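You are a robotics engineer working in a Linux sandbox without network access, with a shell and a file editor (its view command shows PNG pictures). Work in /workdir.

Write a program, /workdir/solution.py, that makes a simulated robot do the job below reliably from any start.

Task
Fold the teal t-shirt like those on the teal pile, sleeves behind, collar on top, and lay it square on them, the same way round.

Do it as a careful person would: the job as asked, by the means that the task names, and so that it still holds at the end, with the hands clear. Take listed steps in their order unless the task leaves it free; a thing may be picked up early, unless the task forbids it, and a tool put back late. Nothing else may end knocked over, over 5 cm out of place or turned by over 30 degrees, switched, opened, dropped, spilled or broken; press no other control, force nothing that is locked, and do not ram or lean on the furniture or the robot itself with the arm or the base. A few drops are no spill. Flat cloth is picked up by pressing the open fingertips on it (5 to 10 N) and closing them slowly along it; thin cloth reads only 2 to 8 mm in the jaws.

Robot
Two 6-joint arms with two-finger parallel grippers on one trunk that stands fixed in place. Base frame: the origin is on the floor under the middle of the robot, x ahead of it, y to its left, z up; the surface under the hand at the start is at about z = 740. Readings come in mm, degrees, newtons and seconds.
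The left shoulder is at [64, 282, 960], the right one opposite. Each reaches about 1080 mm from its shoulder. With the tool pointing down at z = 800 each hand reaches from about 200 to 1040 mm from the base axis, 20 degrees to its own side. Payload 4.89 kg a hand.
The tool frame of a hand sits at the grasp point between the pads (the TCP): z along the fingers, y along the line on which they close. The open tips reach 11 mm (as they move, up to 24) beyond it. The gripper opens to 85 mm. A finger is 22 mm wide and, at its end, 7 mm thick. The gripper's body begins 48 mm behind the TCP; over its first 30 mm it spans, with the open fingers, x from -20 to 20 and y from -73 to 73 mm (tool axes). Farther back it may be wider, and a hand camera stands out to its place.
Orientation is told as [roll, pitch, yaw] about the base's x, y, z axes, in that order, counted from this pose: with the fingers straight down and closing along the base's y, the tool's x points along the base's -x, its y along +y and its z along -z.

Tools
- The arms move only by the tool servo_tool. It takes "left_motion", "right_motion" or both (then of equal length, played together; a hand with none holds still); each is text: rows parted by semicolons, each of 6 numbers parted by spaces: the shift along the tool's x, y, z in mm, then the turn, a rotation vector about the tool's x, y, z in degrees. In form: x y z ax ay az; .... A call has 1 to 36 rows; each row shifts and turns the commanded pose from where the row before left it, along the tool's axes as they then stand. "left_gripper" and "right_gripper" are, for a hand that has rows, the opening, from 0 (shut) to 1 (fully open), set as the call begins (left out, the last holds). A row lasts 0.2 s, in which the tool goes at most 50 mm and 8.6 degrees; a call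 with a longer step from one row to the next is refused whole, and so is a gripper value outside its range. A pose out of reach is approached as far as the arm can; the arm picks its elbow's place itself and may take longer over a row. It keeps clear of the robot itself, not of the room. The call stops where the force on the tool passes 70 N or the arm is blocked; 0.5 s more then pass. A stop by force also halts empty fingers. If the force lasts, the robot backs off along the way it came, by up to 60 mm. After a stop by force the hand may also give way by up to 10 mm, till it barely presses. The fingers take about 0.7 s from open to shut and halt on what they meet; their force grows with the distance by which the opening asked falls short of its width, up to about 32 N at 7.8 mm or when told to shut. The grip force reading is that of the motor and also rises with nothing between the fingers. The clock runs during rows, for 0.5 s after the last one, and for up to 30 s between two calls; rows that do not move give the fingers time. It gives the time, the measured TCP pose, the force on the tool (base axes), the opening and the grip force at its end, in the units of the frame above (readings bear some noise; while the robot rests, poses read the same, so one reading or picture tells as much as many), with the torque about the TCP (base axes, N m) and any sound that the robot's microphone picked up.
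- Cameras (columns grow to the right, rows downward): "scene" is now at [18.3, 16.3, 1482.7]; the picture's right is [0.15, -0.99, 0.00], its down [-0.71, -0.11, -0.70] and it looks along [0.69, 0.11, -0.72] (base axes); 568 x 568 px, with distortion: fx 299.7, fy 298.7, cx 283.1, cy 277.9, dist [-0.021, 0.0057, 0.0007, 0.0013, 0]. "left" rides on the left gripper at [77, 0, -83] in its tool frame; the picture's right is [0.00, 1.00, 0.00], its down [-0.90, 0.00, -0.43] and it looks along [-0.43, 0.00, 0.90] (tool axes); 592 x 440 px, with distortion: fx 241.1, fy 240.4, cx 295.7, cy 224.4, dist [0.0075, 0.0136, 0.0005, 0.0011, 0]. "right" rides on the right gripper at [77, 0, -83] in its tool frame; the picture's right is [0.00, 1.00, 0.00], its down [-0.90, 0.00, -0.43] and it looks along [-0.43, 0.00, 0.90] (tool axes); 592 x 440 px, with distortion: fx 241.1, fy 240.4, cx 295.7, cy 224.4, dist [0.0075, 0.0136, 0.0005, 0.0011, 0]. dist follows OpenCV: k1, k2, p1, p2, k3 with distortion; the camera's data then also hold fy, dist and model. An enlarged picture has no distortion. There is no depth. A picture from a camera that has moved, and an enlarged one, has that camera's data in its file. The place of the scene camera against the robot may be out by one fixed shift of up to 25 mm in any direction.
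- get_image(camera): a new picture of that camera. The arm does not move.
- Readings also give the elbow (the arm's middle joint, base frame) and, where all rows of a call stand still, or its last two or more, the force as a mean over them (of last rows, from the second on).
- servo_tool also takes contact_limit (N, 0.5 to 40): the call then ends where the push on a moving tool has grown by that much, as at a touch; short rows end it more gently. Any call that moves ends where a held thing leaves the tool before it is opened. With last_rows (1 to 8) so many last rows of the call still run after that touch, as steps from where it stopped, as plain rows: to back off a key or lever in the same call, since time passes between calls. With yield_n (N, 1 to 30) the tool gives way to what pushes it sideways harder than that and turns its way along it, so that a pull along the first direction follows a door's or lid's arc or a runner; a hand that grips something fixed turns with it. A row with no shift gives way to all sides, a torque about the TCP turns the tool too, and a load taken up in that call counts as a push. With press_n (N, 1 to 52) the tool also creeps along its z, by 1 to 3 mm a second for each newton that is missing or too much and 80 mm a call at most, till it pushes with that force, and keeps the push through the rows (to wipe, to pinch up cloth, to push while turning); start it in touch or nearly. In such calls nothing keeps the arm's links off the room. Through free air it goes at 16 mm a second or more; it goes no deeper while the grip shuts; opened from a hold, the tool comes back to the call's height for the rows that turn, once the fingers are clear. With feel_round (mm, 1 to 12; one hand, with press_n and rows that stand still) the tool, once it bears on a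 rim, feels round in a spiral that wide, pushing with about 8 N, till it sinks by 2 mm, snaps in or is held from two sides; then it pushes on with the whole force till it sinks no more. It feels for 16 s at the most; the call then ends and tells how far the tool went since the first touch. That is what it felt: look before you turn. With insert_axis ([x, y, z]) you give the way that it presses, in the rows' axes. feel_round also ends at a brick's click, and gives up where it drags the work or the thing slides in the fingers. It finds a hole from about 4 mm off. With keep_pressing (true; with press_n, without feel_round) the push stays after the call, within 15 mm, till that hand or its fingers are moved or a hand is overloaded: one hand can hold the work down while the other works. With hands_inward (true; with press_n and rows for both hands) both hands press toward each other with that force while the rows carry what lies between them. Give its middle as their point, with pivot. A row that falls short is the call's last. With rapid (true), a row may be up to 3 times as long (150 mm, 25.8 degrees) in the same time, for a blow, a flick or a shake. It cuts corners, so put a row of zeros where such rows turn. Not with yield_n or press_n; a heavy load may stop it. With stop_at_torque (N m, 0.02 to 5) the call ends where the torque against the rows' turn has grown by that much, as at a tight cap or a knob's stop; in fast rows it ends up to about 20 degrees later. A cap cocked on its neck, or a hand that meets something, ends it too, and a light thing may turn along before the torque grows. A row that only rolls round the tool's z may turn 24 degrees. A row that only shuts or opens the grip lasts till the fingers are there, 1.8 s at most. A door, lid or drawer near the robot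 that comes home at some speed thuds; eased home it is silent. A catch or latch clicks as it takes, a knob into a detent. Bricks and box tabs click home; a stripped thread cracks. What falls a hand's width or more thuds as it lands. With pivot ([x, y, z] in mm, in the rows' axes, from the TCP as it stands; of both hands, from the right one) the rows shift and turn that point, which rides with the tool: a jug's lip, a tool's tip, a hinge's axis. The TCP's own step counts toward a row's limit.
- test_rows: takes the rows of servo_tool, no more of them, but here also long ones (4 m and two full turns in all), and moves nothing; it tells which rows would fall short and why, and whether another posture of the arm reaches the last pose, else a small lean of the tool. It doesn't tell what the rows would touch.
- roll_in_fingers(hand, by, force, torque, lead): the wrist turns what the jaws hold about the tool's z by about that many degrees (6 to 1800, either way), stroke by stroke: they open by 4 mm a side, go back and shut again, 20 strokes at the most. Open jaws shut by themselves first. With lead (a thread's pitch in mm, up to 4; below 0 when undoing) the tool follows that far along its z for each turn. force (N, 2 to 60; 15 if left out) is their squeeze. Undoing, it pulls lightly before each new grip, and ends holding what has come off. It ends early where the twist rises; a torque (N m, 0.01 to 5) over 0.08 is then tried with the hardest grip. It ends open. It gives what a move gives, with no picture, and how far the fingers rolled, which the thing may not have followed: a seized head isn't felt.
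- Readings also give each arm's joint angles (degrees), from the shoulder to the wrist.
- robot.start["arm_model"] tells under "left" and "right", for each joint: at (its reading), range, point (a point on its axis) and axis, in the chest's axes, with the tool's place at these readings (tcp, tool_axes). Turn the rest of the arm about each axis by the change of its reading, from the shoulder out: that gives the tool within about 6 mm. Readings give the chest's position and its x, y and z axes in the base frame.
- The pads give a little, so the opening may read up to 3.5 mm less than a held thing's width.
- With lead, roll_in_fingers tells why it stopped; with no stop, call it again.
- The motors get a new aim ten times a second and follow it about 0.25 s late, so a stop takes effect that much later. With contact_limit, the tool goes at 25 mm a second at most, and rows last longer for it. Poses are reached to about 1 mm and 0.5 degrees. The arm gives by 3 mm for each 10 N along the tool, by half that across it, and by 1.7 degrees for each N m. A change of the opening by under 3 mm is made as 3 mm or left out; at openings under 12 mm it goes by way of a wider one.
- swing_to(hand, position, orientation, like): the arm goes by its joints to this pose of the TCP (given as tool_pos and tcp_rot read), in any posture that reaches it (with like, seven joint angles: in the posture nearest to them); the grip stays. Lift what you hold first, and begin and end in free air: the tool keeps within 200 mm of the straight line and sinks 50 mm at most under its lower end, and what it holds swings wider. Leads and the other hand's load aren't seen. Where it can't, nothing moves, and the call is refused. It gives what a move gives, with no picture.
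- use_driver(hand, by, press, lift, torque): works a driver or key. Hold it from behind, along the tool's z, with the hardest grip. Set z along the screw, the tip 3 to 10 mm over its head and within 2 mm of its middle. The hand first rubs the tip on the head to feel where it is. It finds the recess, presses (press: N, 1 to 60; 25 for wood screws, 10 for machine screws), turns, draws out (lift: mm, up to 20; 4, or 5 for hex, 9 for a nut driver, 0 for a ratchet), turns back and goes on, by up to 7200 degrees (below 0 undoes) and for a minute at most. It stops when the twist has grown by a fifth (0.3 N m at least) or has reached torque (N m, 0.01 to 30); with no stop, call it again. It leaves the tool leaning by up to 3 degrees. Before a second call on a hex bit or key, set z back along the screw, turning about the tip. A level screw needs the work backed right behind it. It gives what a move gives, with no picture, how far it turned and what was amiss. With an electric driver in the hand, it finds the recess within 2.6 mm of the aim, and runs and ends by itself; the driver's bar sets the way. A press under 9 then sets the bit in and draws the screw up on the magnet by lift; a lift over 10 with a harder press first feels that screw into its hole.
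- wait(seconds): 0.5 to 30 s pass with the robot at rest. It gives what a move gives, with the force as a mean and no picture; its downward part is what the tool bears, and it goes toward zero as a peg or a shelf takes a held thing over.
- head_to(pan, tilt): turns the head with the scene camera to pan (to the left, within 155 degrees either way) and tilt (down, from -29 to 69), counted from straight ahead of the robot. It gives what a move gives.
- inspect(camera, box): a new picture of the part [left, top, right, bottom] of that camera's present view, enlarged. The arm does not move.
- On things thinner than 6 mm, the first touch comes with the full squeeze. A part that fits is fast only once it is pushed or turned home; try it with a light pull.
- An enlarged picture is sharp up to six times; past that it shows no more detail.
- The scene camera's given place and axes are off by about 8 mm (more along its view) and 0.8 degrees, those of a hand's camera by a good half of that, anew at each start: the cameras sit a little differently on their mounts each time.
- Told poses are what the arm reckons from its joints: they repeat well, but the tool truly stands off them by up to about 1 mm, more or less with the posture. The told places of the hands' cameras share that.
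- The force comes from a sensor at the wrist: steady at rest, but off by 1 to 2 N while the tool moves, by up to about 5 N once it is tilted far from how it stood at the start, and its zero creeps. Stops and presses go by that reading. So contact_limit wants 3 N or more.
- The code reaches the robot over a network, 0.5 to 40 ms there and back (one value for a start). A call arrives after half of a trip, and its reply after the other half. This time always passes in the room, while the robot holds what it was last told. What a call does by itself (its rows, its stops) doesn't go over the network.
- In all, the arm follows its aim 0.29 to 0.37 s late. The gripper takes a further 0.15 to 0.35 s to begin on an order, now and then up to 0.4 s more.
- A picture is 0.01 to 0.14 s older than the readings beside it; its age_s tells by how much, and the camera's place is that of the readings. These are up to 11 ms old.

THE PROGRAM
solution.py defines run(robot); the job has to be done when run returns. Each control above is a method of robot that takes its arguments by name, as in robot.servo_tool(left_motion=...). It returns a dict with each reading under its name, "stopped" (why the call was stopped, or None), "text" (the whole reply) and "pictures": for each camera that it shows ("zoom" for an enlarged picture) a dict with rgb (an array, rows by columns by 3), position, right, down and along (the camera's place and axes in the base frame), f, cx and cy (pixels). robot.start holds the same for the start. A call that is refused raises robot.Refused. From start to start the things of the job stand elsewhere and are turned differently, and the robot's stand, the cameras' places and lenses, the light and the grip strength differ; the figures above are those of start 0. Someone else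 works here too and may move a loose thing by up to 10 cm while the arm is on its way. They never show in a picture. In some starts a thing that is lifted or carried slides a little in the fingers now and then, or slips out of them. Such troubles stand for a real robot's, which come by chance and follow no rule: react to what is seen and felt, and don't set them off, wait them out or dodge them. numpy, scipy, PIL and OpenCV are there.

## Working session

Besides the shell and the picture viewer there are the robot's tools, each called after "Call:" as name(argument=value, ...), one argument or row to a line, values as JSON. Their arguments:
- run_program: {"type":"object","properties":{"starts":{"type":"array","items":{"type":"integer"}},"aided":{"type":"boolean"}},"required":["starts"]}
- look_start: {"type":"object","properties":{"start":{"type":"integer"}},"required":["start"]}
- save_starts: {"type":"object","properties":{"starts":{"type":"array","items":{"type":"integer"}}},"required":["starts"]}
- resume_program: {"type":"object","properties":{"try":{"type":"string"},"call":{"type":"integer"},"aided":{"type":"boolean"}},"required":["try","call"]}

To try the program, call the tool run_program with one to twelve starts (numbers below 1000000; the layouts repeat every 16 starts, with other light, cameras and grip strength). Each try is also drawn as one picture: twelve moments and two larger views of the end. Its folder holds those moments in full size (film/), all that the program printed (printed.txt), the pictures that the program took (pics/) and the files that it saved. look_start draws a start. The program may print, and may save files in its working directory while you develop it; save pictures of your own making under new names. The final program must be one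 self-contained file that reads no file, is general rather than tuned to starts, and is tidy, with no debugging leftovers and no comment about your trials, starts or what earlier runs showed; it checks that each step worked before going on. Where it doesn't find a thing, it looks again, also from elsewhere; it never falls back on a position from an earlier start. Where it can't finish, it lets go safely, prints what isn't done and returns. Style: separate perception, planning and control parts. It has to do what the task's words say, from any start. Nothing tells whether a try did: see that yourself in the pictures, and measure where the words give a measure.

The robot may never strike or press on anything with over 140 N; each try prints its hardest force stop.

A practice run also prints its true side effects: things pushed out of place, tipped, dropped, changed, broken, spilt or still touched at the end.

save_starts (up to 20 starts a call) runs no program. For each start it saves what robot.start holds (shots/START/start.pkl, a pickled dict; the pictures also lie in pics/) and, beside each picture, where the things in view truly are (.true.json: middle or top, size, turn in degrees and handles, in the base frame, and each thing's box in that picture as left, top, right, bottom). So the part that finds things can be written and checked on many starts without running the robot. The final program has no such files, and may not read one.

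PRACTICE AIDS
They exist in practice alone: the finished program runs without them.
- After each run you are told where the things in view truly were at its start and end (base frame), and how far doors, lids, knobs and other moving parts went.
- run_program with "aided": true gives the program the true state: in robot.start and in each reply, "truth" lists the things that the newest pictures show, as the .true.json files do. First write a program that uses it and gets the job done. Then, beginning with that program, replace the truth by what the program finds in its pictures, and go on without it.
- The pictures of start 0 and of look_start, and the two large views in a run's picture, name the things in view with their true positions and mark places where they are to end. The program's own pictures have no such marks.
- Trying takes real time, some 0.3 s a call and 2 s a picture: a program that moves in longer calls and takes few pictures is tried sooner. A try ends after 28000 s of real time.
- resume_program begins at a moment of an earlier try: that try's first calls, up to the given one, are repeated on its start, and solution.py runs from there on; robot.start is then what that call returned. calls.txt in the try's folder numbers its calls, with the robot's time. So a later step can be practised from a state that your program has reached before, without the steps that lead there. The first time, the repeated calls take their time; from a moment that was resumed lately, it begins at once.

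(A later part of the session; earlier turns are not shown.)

View /tmp/o.png

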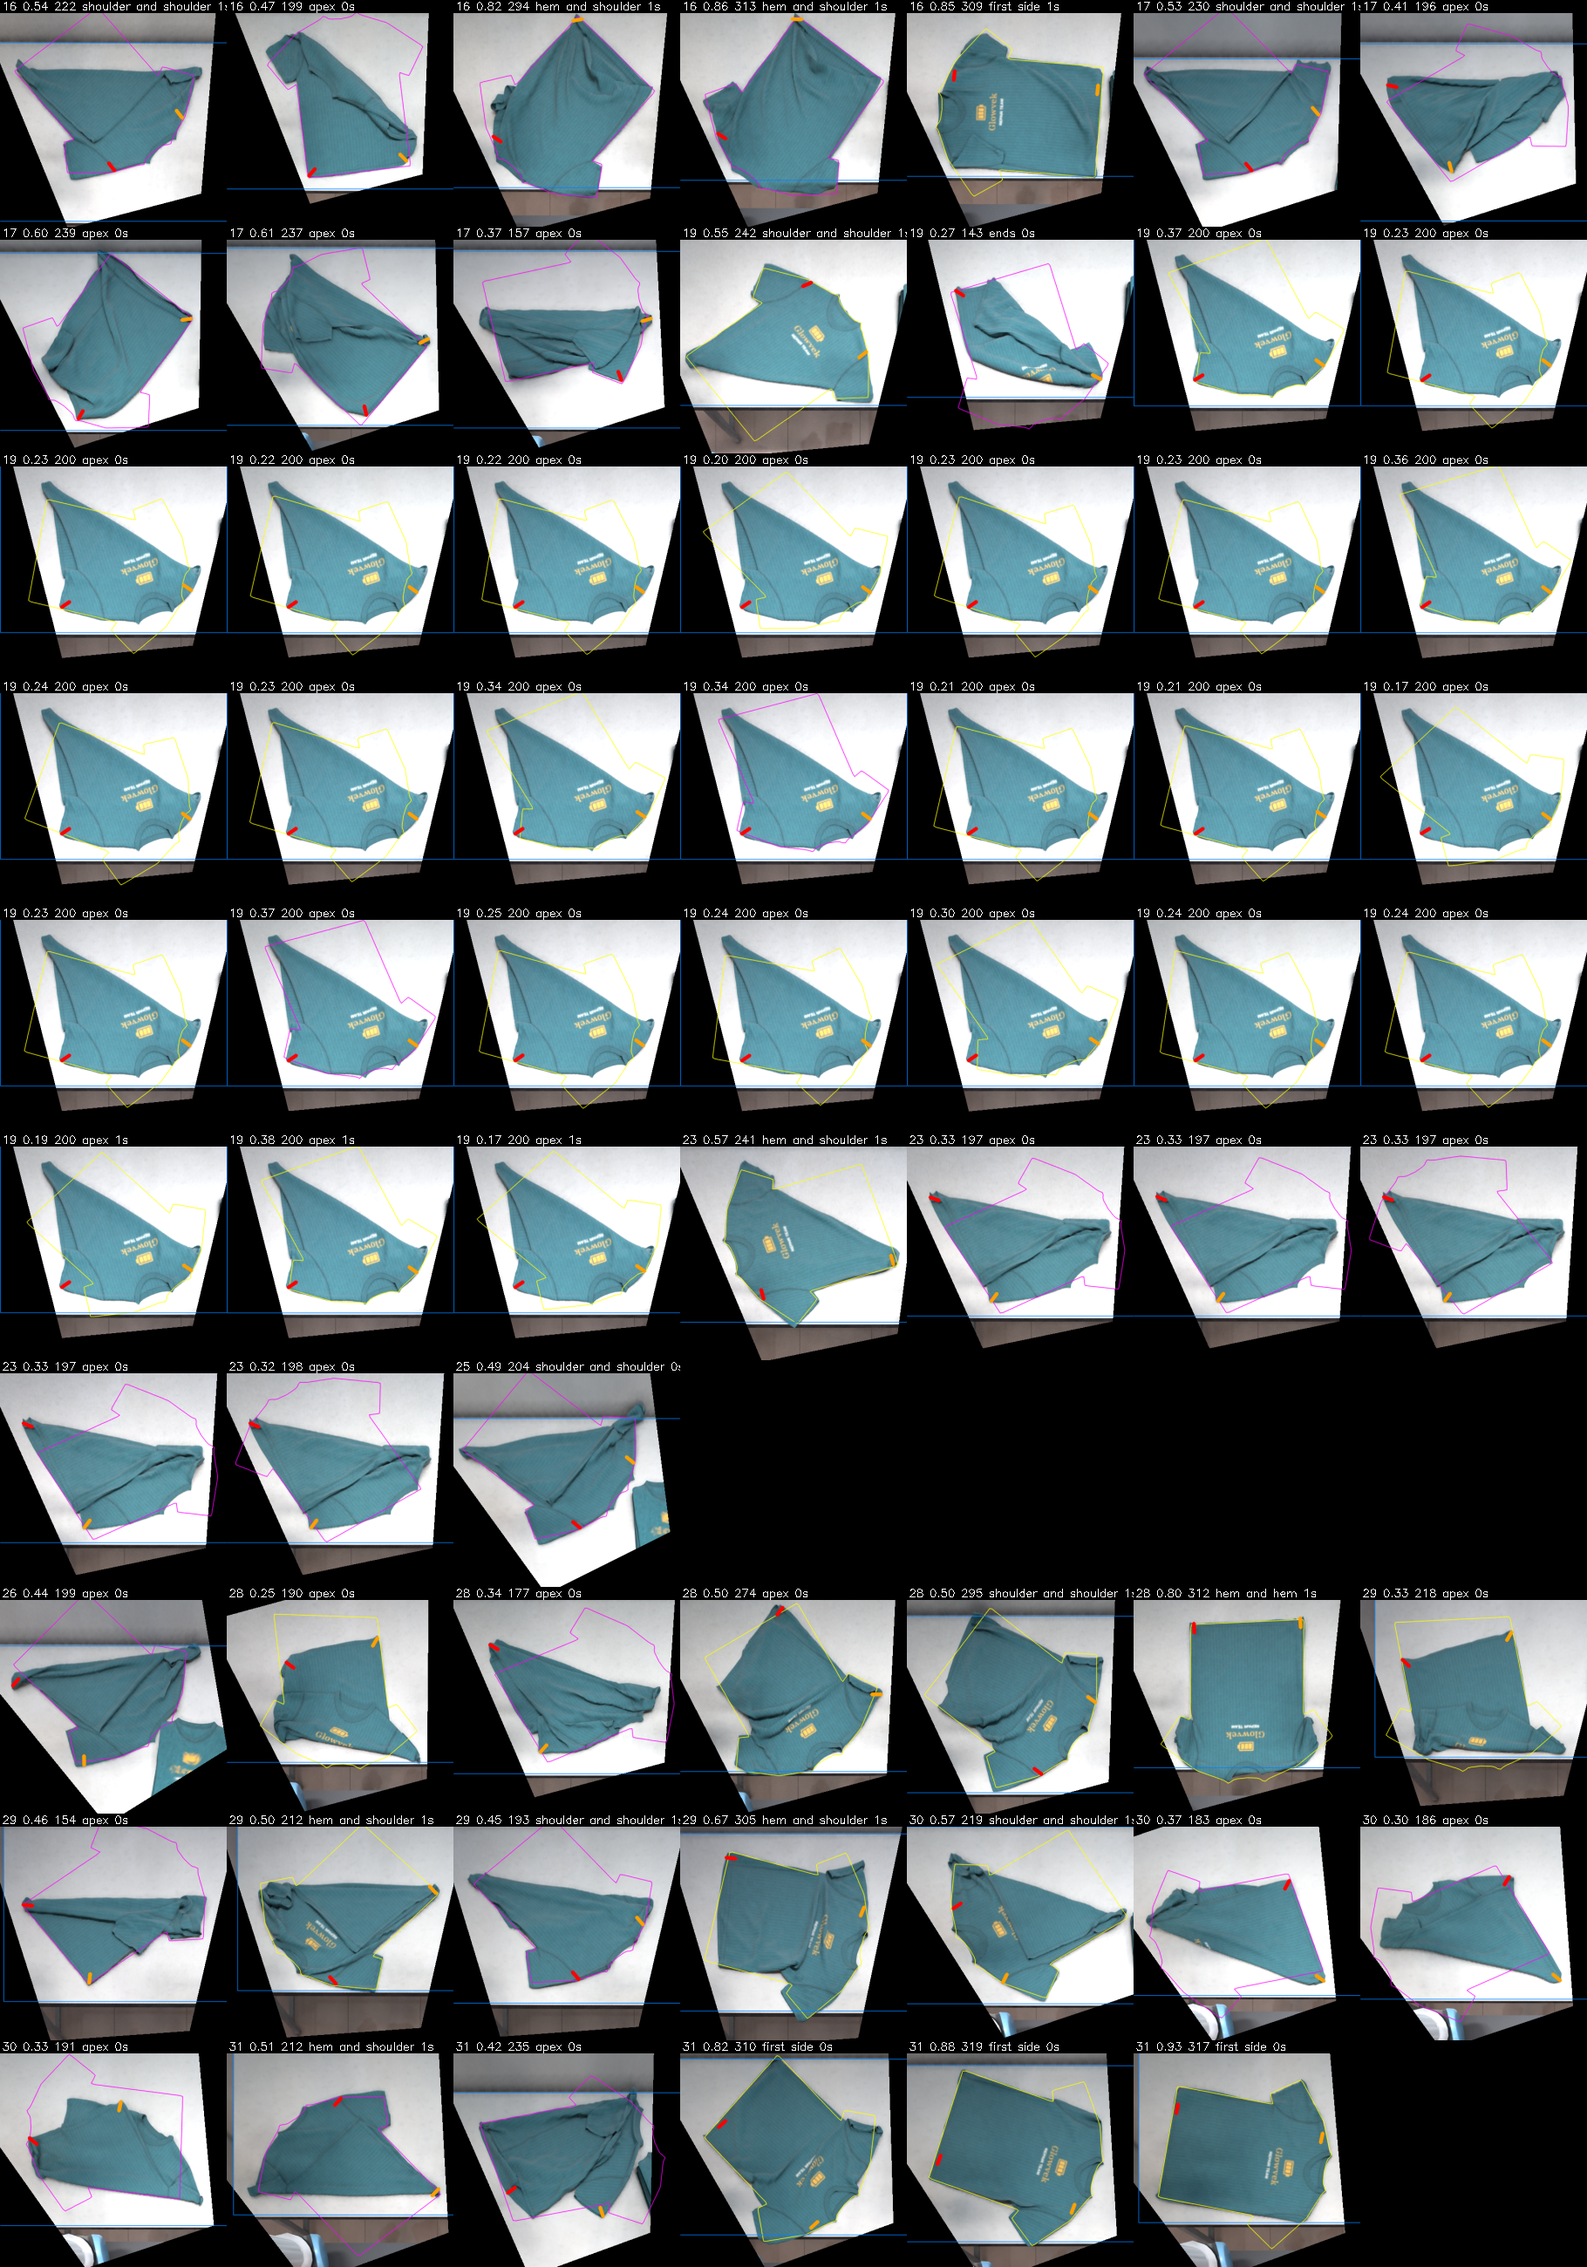

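```bash
cd /workdir; ls; wc -l src/*.py dev/*.py
```

```text
dev
pics
runs
shots
solution.py
src
start0
    25 src/a_head.py
   193 src/b_geometry.py
   271 src/c_perception.py
   216 src/d_shirt.py
   563 src/e_planning.py
   152 src/f_control.py
   371 src/g_job.py
     9 dev/bench.py
     5 dev/build.py
    53 dev/exp_survey.py
    14 dev/geo.py
   113 dev/lib.py
    18 dev/load.py
   163 dev/mock.py
     4 dev/mocksol.py
    38 dev/rec.py
     9 dev/replay.py
    11 dev/sheet.py
    52 dev/trail.py
    40 dev/trymock.py
    32 dev/view.py
  2352 total
```

```bash
cd /workdir; cat src/a_head.py src/b_geometry.py src/c_perception.py
```

```text
"""Spread a crumpled t-shirt, fold it like those on the pile and lay it on them.

The parts: geometry, perception (pictures to outlines and poses), planning (outlines to
grasps and paths), control (paths to robot calls) and the job that strings them together.
Lengths are in mm and angles in degrees, in the robot's base frame.
"""
import contextlib
import functools
import itertools
from dataclasses import dataclass

import cv2
import numpy as np
from scipy import ndimage, optimize
from scipy.spatial.transform import Rotation

HANDS = ("left", "right")
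SIDE = {"left": 1, "right": -1}
NOMINAL_TABLE_Z = 740.0


class Trouble(Exception):
    """A step went wrong in a way that a new look and a new try may mend."""


# ----------------------------------------------------------------------------------------
# Geometry
# ----------------------------------------------------------------------------------------
# A pose is [x, y, z, yaw, lean_x, lean_y]: the fingers point down, are turned by yaw about
# the vertical and then leaned toward (lean_x, lean_y) by that vector's length.

FINGERS_DOWN = np.diag([-1.0, 1.0, -1.0])
FULL_OPENING, PINCH_OPENING = 85.0, 40.0


def heading(angle):
    """The level unit vector at this angle from the x axis."""
    a = np.radians(angle)
    return np.stack([np.cos(a), np.sin(a)], -1)


def bearing(v):
    v = np.asarray(v)
    return np.degrees(np.arctan2(v[..., 1], v[..., 0]))


def wrap(angle, period=360.0):
    return (angle + period / 2) % period - period / 2


def norm(v):
    return np.linalg.norm(v, axis=-1)


def unit(v):
    return v / np.maximum(norm(v), 1e-9)[..., None]


def dot(a, b):
    return (a * b).sum(-1)


def joined(*parts):
    """Vectors made of these parts, one for each entry of the parts."""
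    return np.stack(np.broadcast_arrays(*parts), -1).astype(float)


def turned(points, angle):
    c, s = heading(angle)
    return np.asarray(points, float) @ np.array([[c, s], [-s, c]])


def at_height(points, z):
    return joined(*np.moveaxis(np.asarray(points), -1, 0), z)


def axes_of(poses):
    """The tool's axes, as the columns of a matrix."""
    flat = np.reshape(poses, (-1, 6))
    lean = Rotation.from_rotvec(joined(flat[:, 5], -flat[:, 4], 0), degrees=True)
    yaw = Rotation.from_rotvec(joined(0, 0, flat[:, 3]), degrees=True)
    return ((lean * yaw).as_matrix() @ FINGERS_DOWN).reshape(*np.shape(poses)[:-1], 3, 3)


def pose_of(position, axes, yaw_near):
    lean = unit(axes[:2, 2]) * np.degrees(np.arccos(np.clip(-axes[2, 2], -1, 1)))
    yaw = bearing(-(FINGERS_DOWN @ axes_of([0, 0, 0, 0, *lean]).T @ axes)[:2, 0])
    return np.array([*position, yaw_near + wrap(yaw - yaw_near), *lean])


def tip_reach(opening):
    """How far the fingertips stand beyond the TCP; they swing on 57 mm links."""
    sine = opening / 114.3 - 0.1
    return 11 + 57.15 * (np.sqrt(1 - sine ** 2) - 0.765)


def raised(poses, by):
    return poses + [0, 0, by, 0, 0, 0]


def tip_of(poses):
    return poses[..., :3] + tip_reach(0) * axes_of(poses)[..., 2]


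def tip_pose(tip, yaw, lean, floor, opening=0.0):
    """The pose with the fingertips here, or as much higher as keeps them off the floor."""
    poses = joined(*np.moveaxis(tip, -1, 0), yaw, *np.moveaxis(lean, -1, 0))
    axes = axes_of(poses)
    lowest = poses[..., 2] - 11 * np.abs(axes[..., 2, 0]) - (opening / 2 + 7) * np.abs(axes[..., 2, 1])
    poses[..., :3] -= tip_reach(opening) * axes[..., 2]
    poses[..., 2] += np.maximum(floor - lowest, 0.0)
    return poses


def evenly(polygon, spacing):
    """Points at even steps round a closed polygon."""
    ring = np.vstack([polygon, polygon[:1]])
    run = np.concatenate([[0], np.cumsum(np.linalg.norm(np.diff(ring, axis=0), axis=1))])
    at = np.arange(0, run[-1], spacing)
    return np.stack([np.interp(at, run, ring[:, i]) for i in (0, 1)], -1)


def hull_of(points):
    return cv2.convexHull(np.asarray(points, np.float32))[:, 0].astype(float)


class Arm:
    """Reach and bulk of one arm in its elbow-up posture. The right arm is worked out mirrored."""

    HAND_BALLS = np.array([[0, 0, -170], [0, 0, -100], [0, 35, -42], [0, -35, -42], [77, 0, -83]])
    RADII = np.array([72] * 5 + [62, 55, 52, 52] + [50, 50] + [48, 55, 35, 35, 30])

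    def __init__(self, hand, model, chest):
        self.mirror = np.array([1.0, SIDE[hand], 1.0])
        point = (np.array(model["point"]) + chest) * self.mirror
        axis = np.array(model["axis"]) * self.mirror
        tcp = (np.array(model["tcp"]) + chest) * self.mirror
        out = axis[1] * np.sign(axis[1] @ (point[0] - point[1]))
        flange = point[5] + axis[5] * ((point[6] - point[5]) @ axis[5])
        self.root = np.array([*point[0, :2], point[1, 2]])
        self.base = (self.root * self.mirror)[:2]
        self.upper = norm(np.cross(point[3] - point[1], out))
        self.fore = norm(np.cross(point[4] - point[3], out))
        self.wrist = norm(flange - point[5])
        self.tool = norm(tcp - flange)
        self.inset = (self.root - flange) @ out
        self.limits = np.array(model["range"])[[1, 3, 4, 6]] + [4, -4]

    def azimuth(self, places):
        """The way the arm points when its hand is over these places."""
        d = np.asarray(places)[..., :2] - self.base
        return bearing(d) + self.mirror[1] * np.degrees(np.arcsin(self.inset / np.maximum(norm(d), self.inset)))

    def posture(self, poses):
        """How far inside its reach the arm is at these poses, and the centres of balls that cover it."""
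        axes = axes_of(poses) * self.mirror[:, None]
        x, z, tcp, up = axes[..., 0], axes[..., 2], poses[..., :3] * self.mirror, np.array([0, 0, 1.0])
        flange = tcp - self.tool * z
        pan = self.mirror[1] * self.azimuth(flange * self.mirror)
        ahead, out = at_height(heading(pan), 0), at_height(heading(pan + 90), 0)
        link = unit(np.cross(z, out))
        wrist = flange - self.wrist * link - self.root
        span = np.hypot(dot(wrist, ahead), wrist[..., 2])
        elbow = np.arccos(np.clip((span ** 2 - self.upper ** 2 - self.fore ** 2) / (2 * self.upper * self.fore), -1, 1))
        lift = (np.arctan2(dot(wrist, ahead), wrist[..., 2])
                - np.arctan2(self.fore * np.sin(elbow), self.upper + self.fore * np.cos(elbow)))
        bend = (np.degrees(lift + elbow - np.arctan2(dot(link, ahead), link[..., 2])) + 166) % 360 - 76
        roll = np.degrees(np.arctan2(dot(np.cross(link, x), z), -dot(link, x)))
        joints = joined(np.degrees(lift), np.degrees(elbow), bend, roll)
        margin = np.min([self.upper + self.fore - 8 - span, span - 160,
                         norm((flange - self.root)[..., :2]) - self.inset - 70,
                         500 * (0.88 - np.abs(dot(z, out))), 5 * (200 - np.abs(poses[..., 3] - self.mirror[1] * pan)),
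                         5 * np.minimum(joints - self.limits[:, 0], self.limits[:, 1] - joints).min(-1)], axis=0)
        upper = self.upper * (np.sin(lift)[..., None] * ahead + np.cos(lift)[..., None] * up)
        fore = wrist + self.inset * out - upper
        balls = [self.root + share * upper - self.inset * out for share in np.linspace(0, 1, 5)]
        balls += [self.root + upper + share * fore for share in np.linspace(0, 1, 4)]
        balls += [self.root + wrist, flange] + [tcp + axes @ ball for ball in self.HAND_BALLS]
        return margin, np.stack(balls, -2) * self.mirror

    def pose_at(self, tips, yaw, floor):
        """The poses that put the shut fingertips here, leaned outward as far as the reach calls for."""
        azimuth = self.azimuth(tips)
        ahead, rise = dot(tips[..., :2] - self.base, heading(azimuth)), tips[..., 2] - self.root[2]
        down = self.tool + tip_reach(0)
        hand, arm, distance = np.hypot(self.wrist, down), self.upper + self.fore - 45, np.hypot(ahead, rise)
        spread = np.arccos(np.clip((distance ** 2 + hand ** 2 - arm ** 2) / (2 * distance * hand), -1, 1))
        lean = np.degrees(np.arctan2(ahead, -rise) - np.arctan2(self.wrist, down) - np.maximum(spread, 0.3))
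        lean = np.clip(lean, 0, np.maximum(30 + 0.4 * (tips[..., 2] - floor), 30))
        return tip_pose(tips, np.clip(yaw, azimuth - 155, azimuth + 155), lean[..., None] * heading(azimuth), floor)


@dataclass
class Rect:
    """A level rectangle; its length lies along its angle."""

    centre: np.ndarray
    angle: float
    length: float
    width: float

    def place(self, local):
        return self.centre + turned(local, self.angle)

    def local(self, points):
        return turned(np.asarray(points) - self.centre, -self.angle)

    def corners(self, grow=0.0):
        """Front left, front right, back right, back left."""
        a, b = self.length / 2 + grow, self.width / 2 + grow
        return self.place([[a, b], [a, -b], [-a, -b], [-a, b]])

    def depth(self, points):
        """How far inside these points are; below zero outside."""
        over = np.abs(self.local(points)) - [self.length / 2, self.width / 2]
        return -np.linalg.norm(np.maximum(over, 0), axis=-1) - np.minimum(over.max(-1), 0)


# ----------------------------------------------------------------------------------------
# Perception: cameras, colours, table and pile
# ----------------------------------------------------------------------------------------

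CELL = 2.0
NOMINAL_FOLDED = (365.0, 280.0)


class Camera:
    """A picture with its geometry. A mending is [base shift, mount shift, mount turn]."""

    def __init__(self, picture, mending=None):
        self.picture = picture
        self.rgb = np.ascontiguousarray(picture["rgb"])
        self.axes = np.stack([picture["right"], picture["down"], picture["along"]], 1).astype(float)
        self.position = np.array(picture["position"], float)
        if mending is not None:
            self.position += mending[:3] + self.axes @ mending[3:6]
            self.axes = self.axes @ cv2.Rodrigues(np.radians(mending[6:]))[0]
        self.focal = np.array([picture["f"], picture.get("fy", picture["f"])], float)
        self.middle = np.array([picture["cx"], picture["cy"]], float)
        self.dist = np.array(picture["dist"], float) if picture.get("dist") is not None else np.zeros(5)

    def project(self, points):
        p = (np.asarray(points, float) - self.position) @ self.axes
        depth = np.maximum(p[..., 2], 1e-3)
        x, y = np.clip(p[..., 0] / depth, -2, 2), np.clip(p[..., 1] / depth, -2, 2)
        k1, k2, p1, p2, k3 = self.dist
        r2 = x * x + y * y
        gain = 1 + r2 * (k1 + r2 * (k2 + r2 * k3))
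        bent = np.stack([x * gain + 2 * p1 * x * y + p2 * (r2 + 2 * x * x),
                         y * gain + p1 * (r2 + 2 * y * y) + 2 * p2 * x * y], -1)
        return self.middle + self.focal * bent

    def sample(self, image, points):
        """The image's values at a grid of points in the room, and which of them are in view."""
        uv = self.project(points).astype(np.float32)
        height, width = image.shape[:2]
        seen = (uv[..., 0] > 1) & (uv[..., 0] < width - 2) & (uv[..., 1] > 1) & (uv[..., 1] < height - 2)
        return cv2.remap(image, uv[..., 0], uv[..., 1], cv2.INTER_LINEAR, borderMode=cv2.BORDER_REPLICATE), seen

    def cast(self, points, z):
        """Where the lines of sight through these points meet the level plane at z."""
        d = np.asarray(points, float) - self.position
        return (self.position + d * ((z - self.position[2]) / d[..., 2:]))[..., :2]

    def box_round(self, points, border):
        uv = self.project(points)
        size = np.array(self.rgb.shape[1::-1])
        low, high = np.clip(uv.min(0) - border, 0, size - 24), np.clip(uv.max(0) + border, 24, size)
        return [int(v) for v in (*low, *high)]


def white_of(rgb):
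    """The colour of the light, from the bright and nearly grey parts of a picture."""
    c = rgb[::3, ::3].reshape(-1, 3).astype(np.float32)
    grey = c[(np.ptp(c, axis=1) < 0.16 * c.max(1)) & (c.max(1) < 253)]
    if len(grey) < 50:
        return np.ones(3, np.float32)
    white = np.median(grey[grey[:, 1] >= np.percentile(grey[:, 1], 70)], 0)
    return white / white[1]


def balanced(rgb):
    return cv2.GaussianBlur(rgb.astype(np.float32), (0, 0), 0.8) / white_of(rgb) + 3


def is_teal(colour):
    r, g, b = np.moveaxis(colour, -1, 0)
    return (g - r > 0.115 * (g + r)) & (b - g < 0.5 * (g - r)) & (b > r) & (g > 20)


def is_orange(colour):
    r, g, b = np.moveaxis(colour, -1, 0)
    return (r - b > 0.22 * (r + b)) & (g > b * 1.25) & (r > 45)


def disc(radius):
    n = 2 * int(round(radius / CELL)) + 1
    return cv2.getStructuringElement(cv2.MORPH_ELLIPSE, (n, n))


def opened(mask, radius):
    return cv2.morphologyEx(mask.astype(np.uint8), cv2.MORPH_OPEN, disc(radius)) > 0


def grown(mask, radius):
    return cv2.dilate(mask.astype(np.uint8), disc(radius)) > 0


def blobs(mask, least_area):
    """The connected parts of a mask, largest first."""
    _, label, stats, _ = cv2.connectedComponentsWithStats(mask.astype(np.uint8))
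    area = stats[1:, cv2.CC_STAT_AREA] * CELL ** 2
    return [label == i + 1 for i in np.argsort(-area) if area[i] >= least_area]


class PlaneView:
    """A picture resampled on a grid in a plane; masks are indexed [first axis, second axis]."""

    def __init__(self, camera, low, high, to_room):
        self.camera = camera
        self.low = np.array(low, float)
        spans = [np.arange(a, b, CELL) for a, b in zip(low, high)]
        self.grid = np.stack(np.meshgrid(*spans, indexing="ij"), -1)
        self.colour, self.seen = camera.sample(balanced(camera.rgb), to_room(self.grid))
        self.teal = is_teal(self.colour) & self.seen
        self.orange = is_orange(self.colour) & self.seen

    @classmethod
    def level(cls, camera, low, high, z):
        return cls(camera, low, high, lambda grid: at_height(grid, z))

    def cloth(self):
        """Teal cloth together with the print on it."""
        teal = opened(self.teal, 3)
        both = (teal | (self.orange & grown(teal, 14))).astype(np.uint8)
        both = cv2.morphologyEx(both, cv2.MORPH_CLOSE, disc(4)) > 0
        holes = ndimage.binary_fill_holes(both) & ~both
        return both | (holes & ~grown(opened(holes, 22), 22))

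    def inside(self, polygon):
        mask = np.zeros(self.seen.shape, np.uint8)
        cells = np.round((np.asarray(polygon) - self.low) / CELL * 8).astype(np.int32)
        return cv2.fillPoly(mask, [cells[:, ::-1].copy()], 1, shift=3) > 0

    def outline(self, mask):
        found, _ = cv2.findContours(mask.astype(np.uint8), cv2.RETR_EXTERNAL, cv2.CHAIN_APPROX_NONE)
        return self.low + CELL * max(found, key=len)[:, 0, ::-1]

    def value_at(self, image, points):
        cells = np.moveaxis((np.asarray(points) - self.low) / CELL, -1, 0)
        return ndimage.map_coordinates(image, cells, order=1, mode="nearest")

    def logo(self, mask):
        """The middle of the largest orange spot on this cloth, or None."""
        r, _, b = np.moveaxis(self.colour, -1, 0)
        warmth = (r - b) / (r + b)
        warmth = np.maximum(warmth - np.median(warmth[mask]), 0) * ~grown(~mask, 6)
        warmth = cv2.GaussianBlur(warmth.astype(np.float32), (0, 0), 9 / CELL)
        if warmth.max() < 0.25:
            return None
        peak = self.grid[np.unravel_index(warmth.argmax(), warmth.shape)]
        return self.grid[(warmth > 0.65 * warmth.max()) & (norm(self.grid - peak) < 45)].mean(0)

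    def way_to_collar(self, mask, logo):
        """The angle that points from the lettering to the logo above it."""
        red = self.colour[..., 0] / self.colour[..., 1]
        distance = norm(self.grid - logo)
        near = ~grown(~mask, 12) & (distance > 42) & (distance < 112)
        ink = np.maximum(red[near] - np.median(red[mask]) - 0.08, 0) + 1e-9
        return bearing(logo - np.average(self.grid[near], 0, ink))


def find_table(view, seed):
    """The table top's bounds (low, high), searched outward from a point on it."""
    shade = cv2.GaussianBlur(np.log(view.colour[..., 1]), (0, 0), 1.5)
    usable = ~grown(~view.seen, 8) & ~grown(view.cloth(), 25)
    seed = np.round((seed - view.low) / CELL).astype(int)
    bounds = [[max(s - 110, 0), s + 110] for s in seed]
    for axis in (0, 1, 0):
        step = np.abs(np.roll(shade, 4, axis) - np.roll(shade, -4, axis)) > 0.09
        low, high = bounds[1 - axis]
        band = slice(low + 15, high - 15)
        edge, valid = [m[:, band] if axis == 0 else m[band].T for m in (step & usable, usable)]
        stop = (edge.sum(1) > 0.7 * valid.sum(1)) & (valid.sum(1) > 25)
        sight = (view.seen[:, band] if axis == 0 else view.seen[band].T).mean(1)
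        stop |= sight < 0.15
        stop[[0, -1]] = True
        lines = np.flatnonzero(stop)
        bounds[axis] = [lines[lines < seed[axis]].max() - 3, lines[lines > seed[axis]].min() + 3]
    low, high = view.low + CELL * np.array(bounds).T
    return low, high


def box_shadow(camera, rect, bottom, top, z, grow=0.0):
    """The outline that a box hides on the level plane at z."""
    corners = rect.corners(grow)
    cast = camera.cast(np.vstack([at_height(corners, bottom), at_height(corners, top)]), z)
    return hull_of(cast)


def pile_shadow(camera, pile, bottom, top, z):
    """The outline that the pile hides on the level plane at z. Its rounded edges and its shoulders fall away."""
    a, b = pile.length / 2, pile.width / 2 - 2
    rim = np.array([[2 - a, b, top - 4], [a - 40, b, top - 4], [a - 12, 0.54 * b, top - 14]])
    rim = np.vstack([rim, rim * [1, -1, 1]])
    places = pile.place(rim[:, :2])
    return hull_of(camera.cast(np.vstack([at_height(places, bottom), np.c_[places, rim[:, 2]]]), z))


def fit_pile(view, outline, guess, bottom, top):
    """The pile whose shadow best follows this outline, and the share of its edge that does."""
    def gaps(p):
        hull = pile_shadow(view.camera, Rect(p[:2], *p[2:]), bottom, top, top)
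        along = np.roll(hull, -1, 0) - hull
        normal = along[:, ::-1] * [1, -1] / np.linalg.norm(along, axis=1, keepdims=True)
        edge = (outline @ normal.T - (hull * normal).sum(1)).max(1)
        return np.append(edge, np.tile(0.1 * (p[3:] - [guess.length, guess.width]), 10))

    def slopes(p):
        return np.stack([(gaps(p + d) - gaps(p - d)) / 0.4 for d in 0.2 * np.eye(5)], 1)

    p = np.array([*guess.centre, guess.angle, guess.length, guess.width])
    for scale in (10.0, 3.0):
        p = optimize.least_squares(gaps, p, slopes, loss="cauchy", f_scale=scale, max_nfev=15).x
    pile = Rect(p[:2], wrap(p[2]), *p[3:])
    rim = evenly(pile_shadow(view.camera, pile, bottom, top, top), 10)
    return pile, np.mean(np.linalg.norm(rim[:, None] - outline, axis=2).min(1) < 10)


def find_pile(view, place, bottom, top):
    """The folded shirt near a place in a view of the plane at its top: its rectangle and its fit, or None.

    The rectangle's angle points to the collar.
    """
    for mask in blobs(view.cloth(), 40000):
        near = mask & (norm(view.grid - place) < 200)
        logo = view.logo(near) if near.sum() > 5000 else None
        if logo is not None:
            angle = view.way_to_collar(mask, logo)
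            guess = Rect(logo - 6 * heading(angle), angle, *NOMINAL_FOLDED)
            outline = view.outline(mask)[::3]
            outline = outline[guess.depth(outline) > -90]
            if len(outline) > 30:
                return fit_pile(view, outline, guess, bottom, top)
    return None


def likely_piles(view):
    """Places worth a closer look: the middle of each piece of cloth, and the prints on it."""
    places = []
    for mask in blobs(view.cloth(), 40000):
        spots = blobs(grown(view.orange & mask, 30), 2500)
        for part in [*spots[:2], mask]:
            place = view.grid[part].mean(0)
            places += [place] if all(norm(place - other) > 90 for other in places) else []
    return places


def find_fingertip(camera, pose):
    """The end of the nearer shut finger as (point in the room, pixel where it shows), or None."""
    across, closing, along = axes_of(pose).T
    point = tip_of(pose)
    point += 7 * closing * np.sign(closing @ (camera.position - point))
    span = np.arange(-75, 75, 0.5)
    grid = point + span[:, None, None] * along + span[None, :, None] * across
    light, _ = camera.sample(balanced(camera.rgb)[..., 1], grid)
    light = np.maximum(light / np.percentile(light, 70), 0.36)
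    sideways = ndimage.gaussian_filter(light, (6, 2), order=(0, 1))
    endways = ndimage.gaussian_filter(light, (2, 7), order=(1, 0))
    edges = np.stack([-np.roll(sideways, (16, 22), (0, 1)), np.roll(sideways, (16, -22), (0, 1)), endways])
    score = (edges.min(0) + 0.2 * edges.sum(0))[30:-30, 30:-30]
    cell = np.add(np.unravel_index(np.argmax(score), score.shape), 30)
    return (point, camera.project(grid[tuple(cell)])) if edges[:, cell[0], cell[1]].min() > 0.012 else None


def fit_mending(sightings):
    """The scene camera's mending from (picture, point in the room, pixel) triples."""
    spread = np.array([14.0] * 3 + [7.0] * 3 + [0.7] * 3)

    def misses(mending):
        out = [mending / spread]
        for picture, point, pixel in sightings:
            camera = Camera(picture, mending)
            out.append((camera.project(point) - pixel) * np.linalg.norm(point - camera.position) / camera.focal)
        return np.concatenate(out)

    return optimize.least_squares(misses, np.zeros(9), loss="soft_l1", f_scale=2.0).x
```

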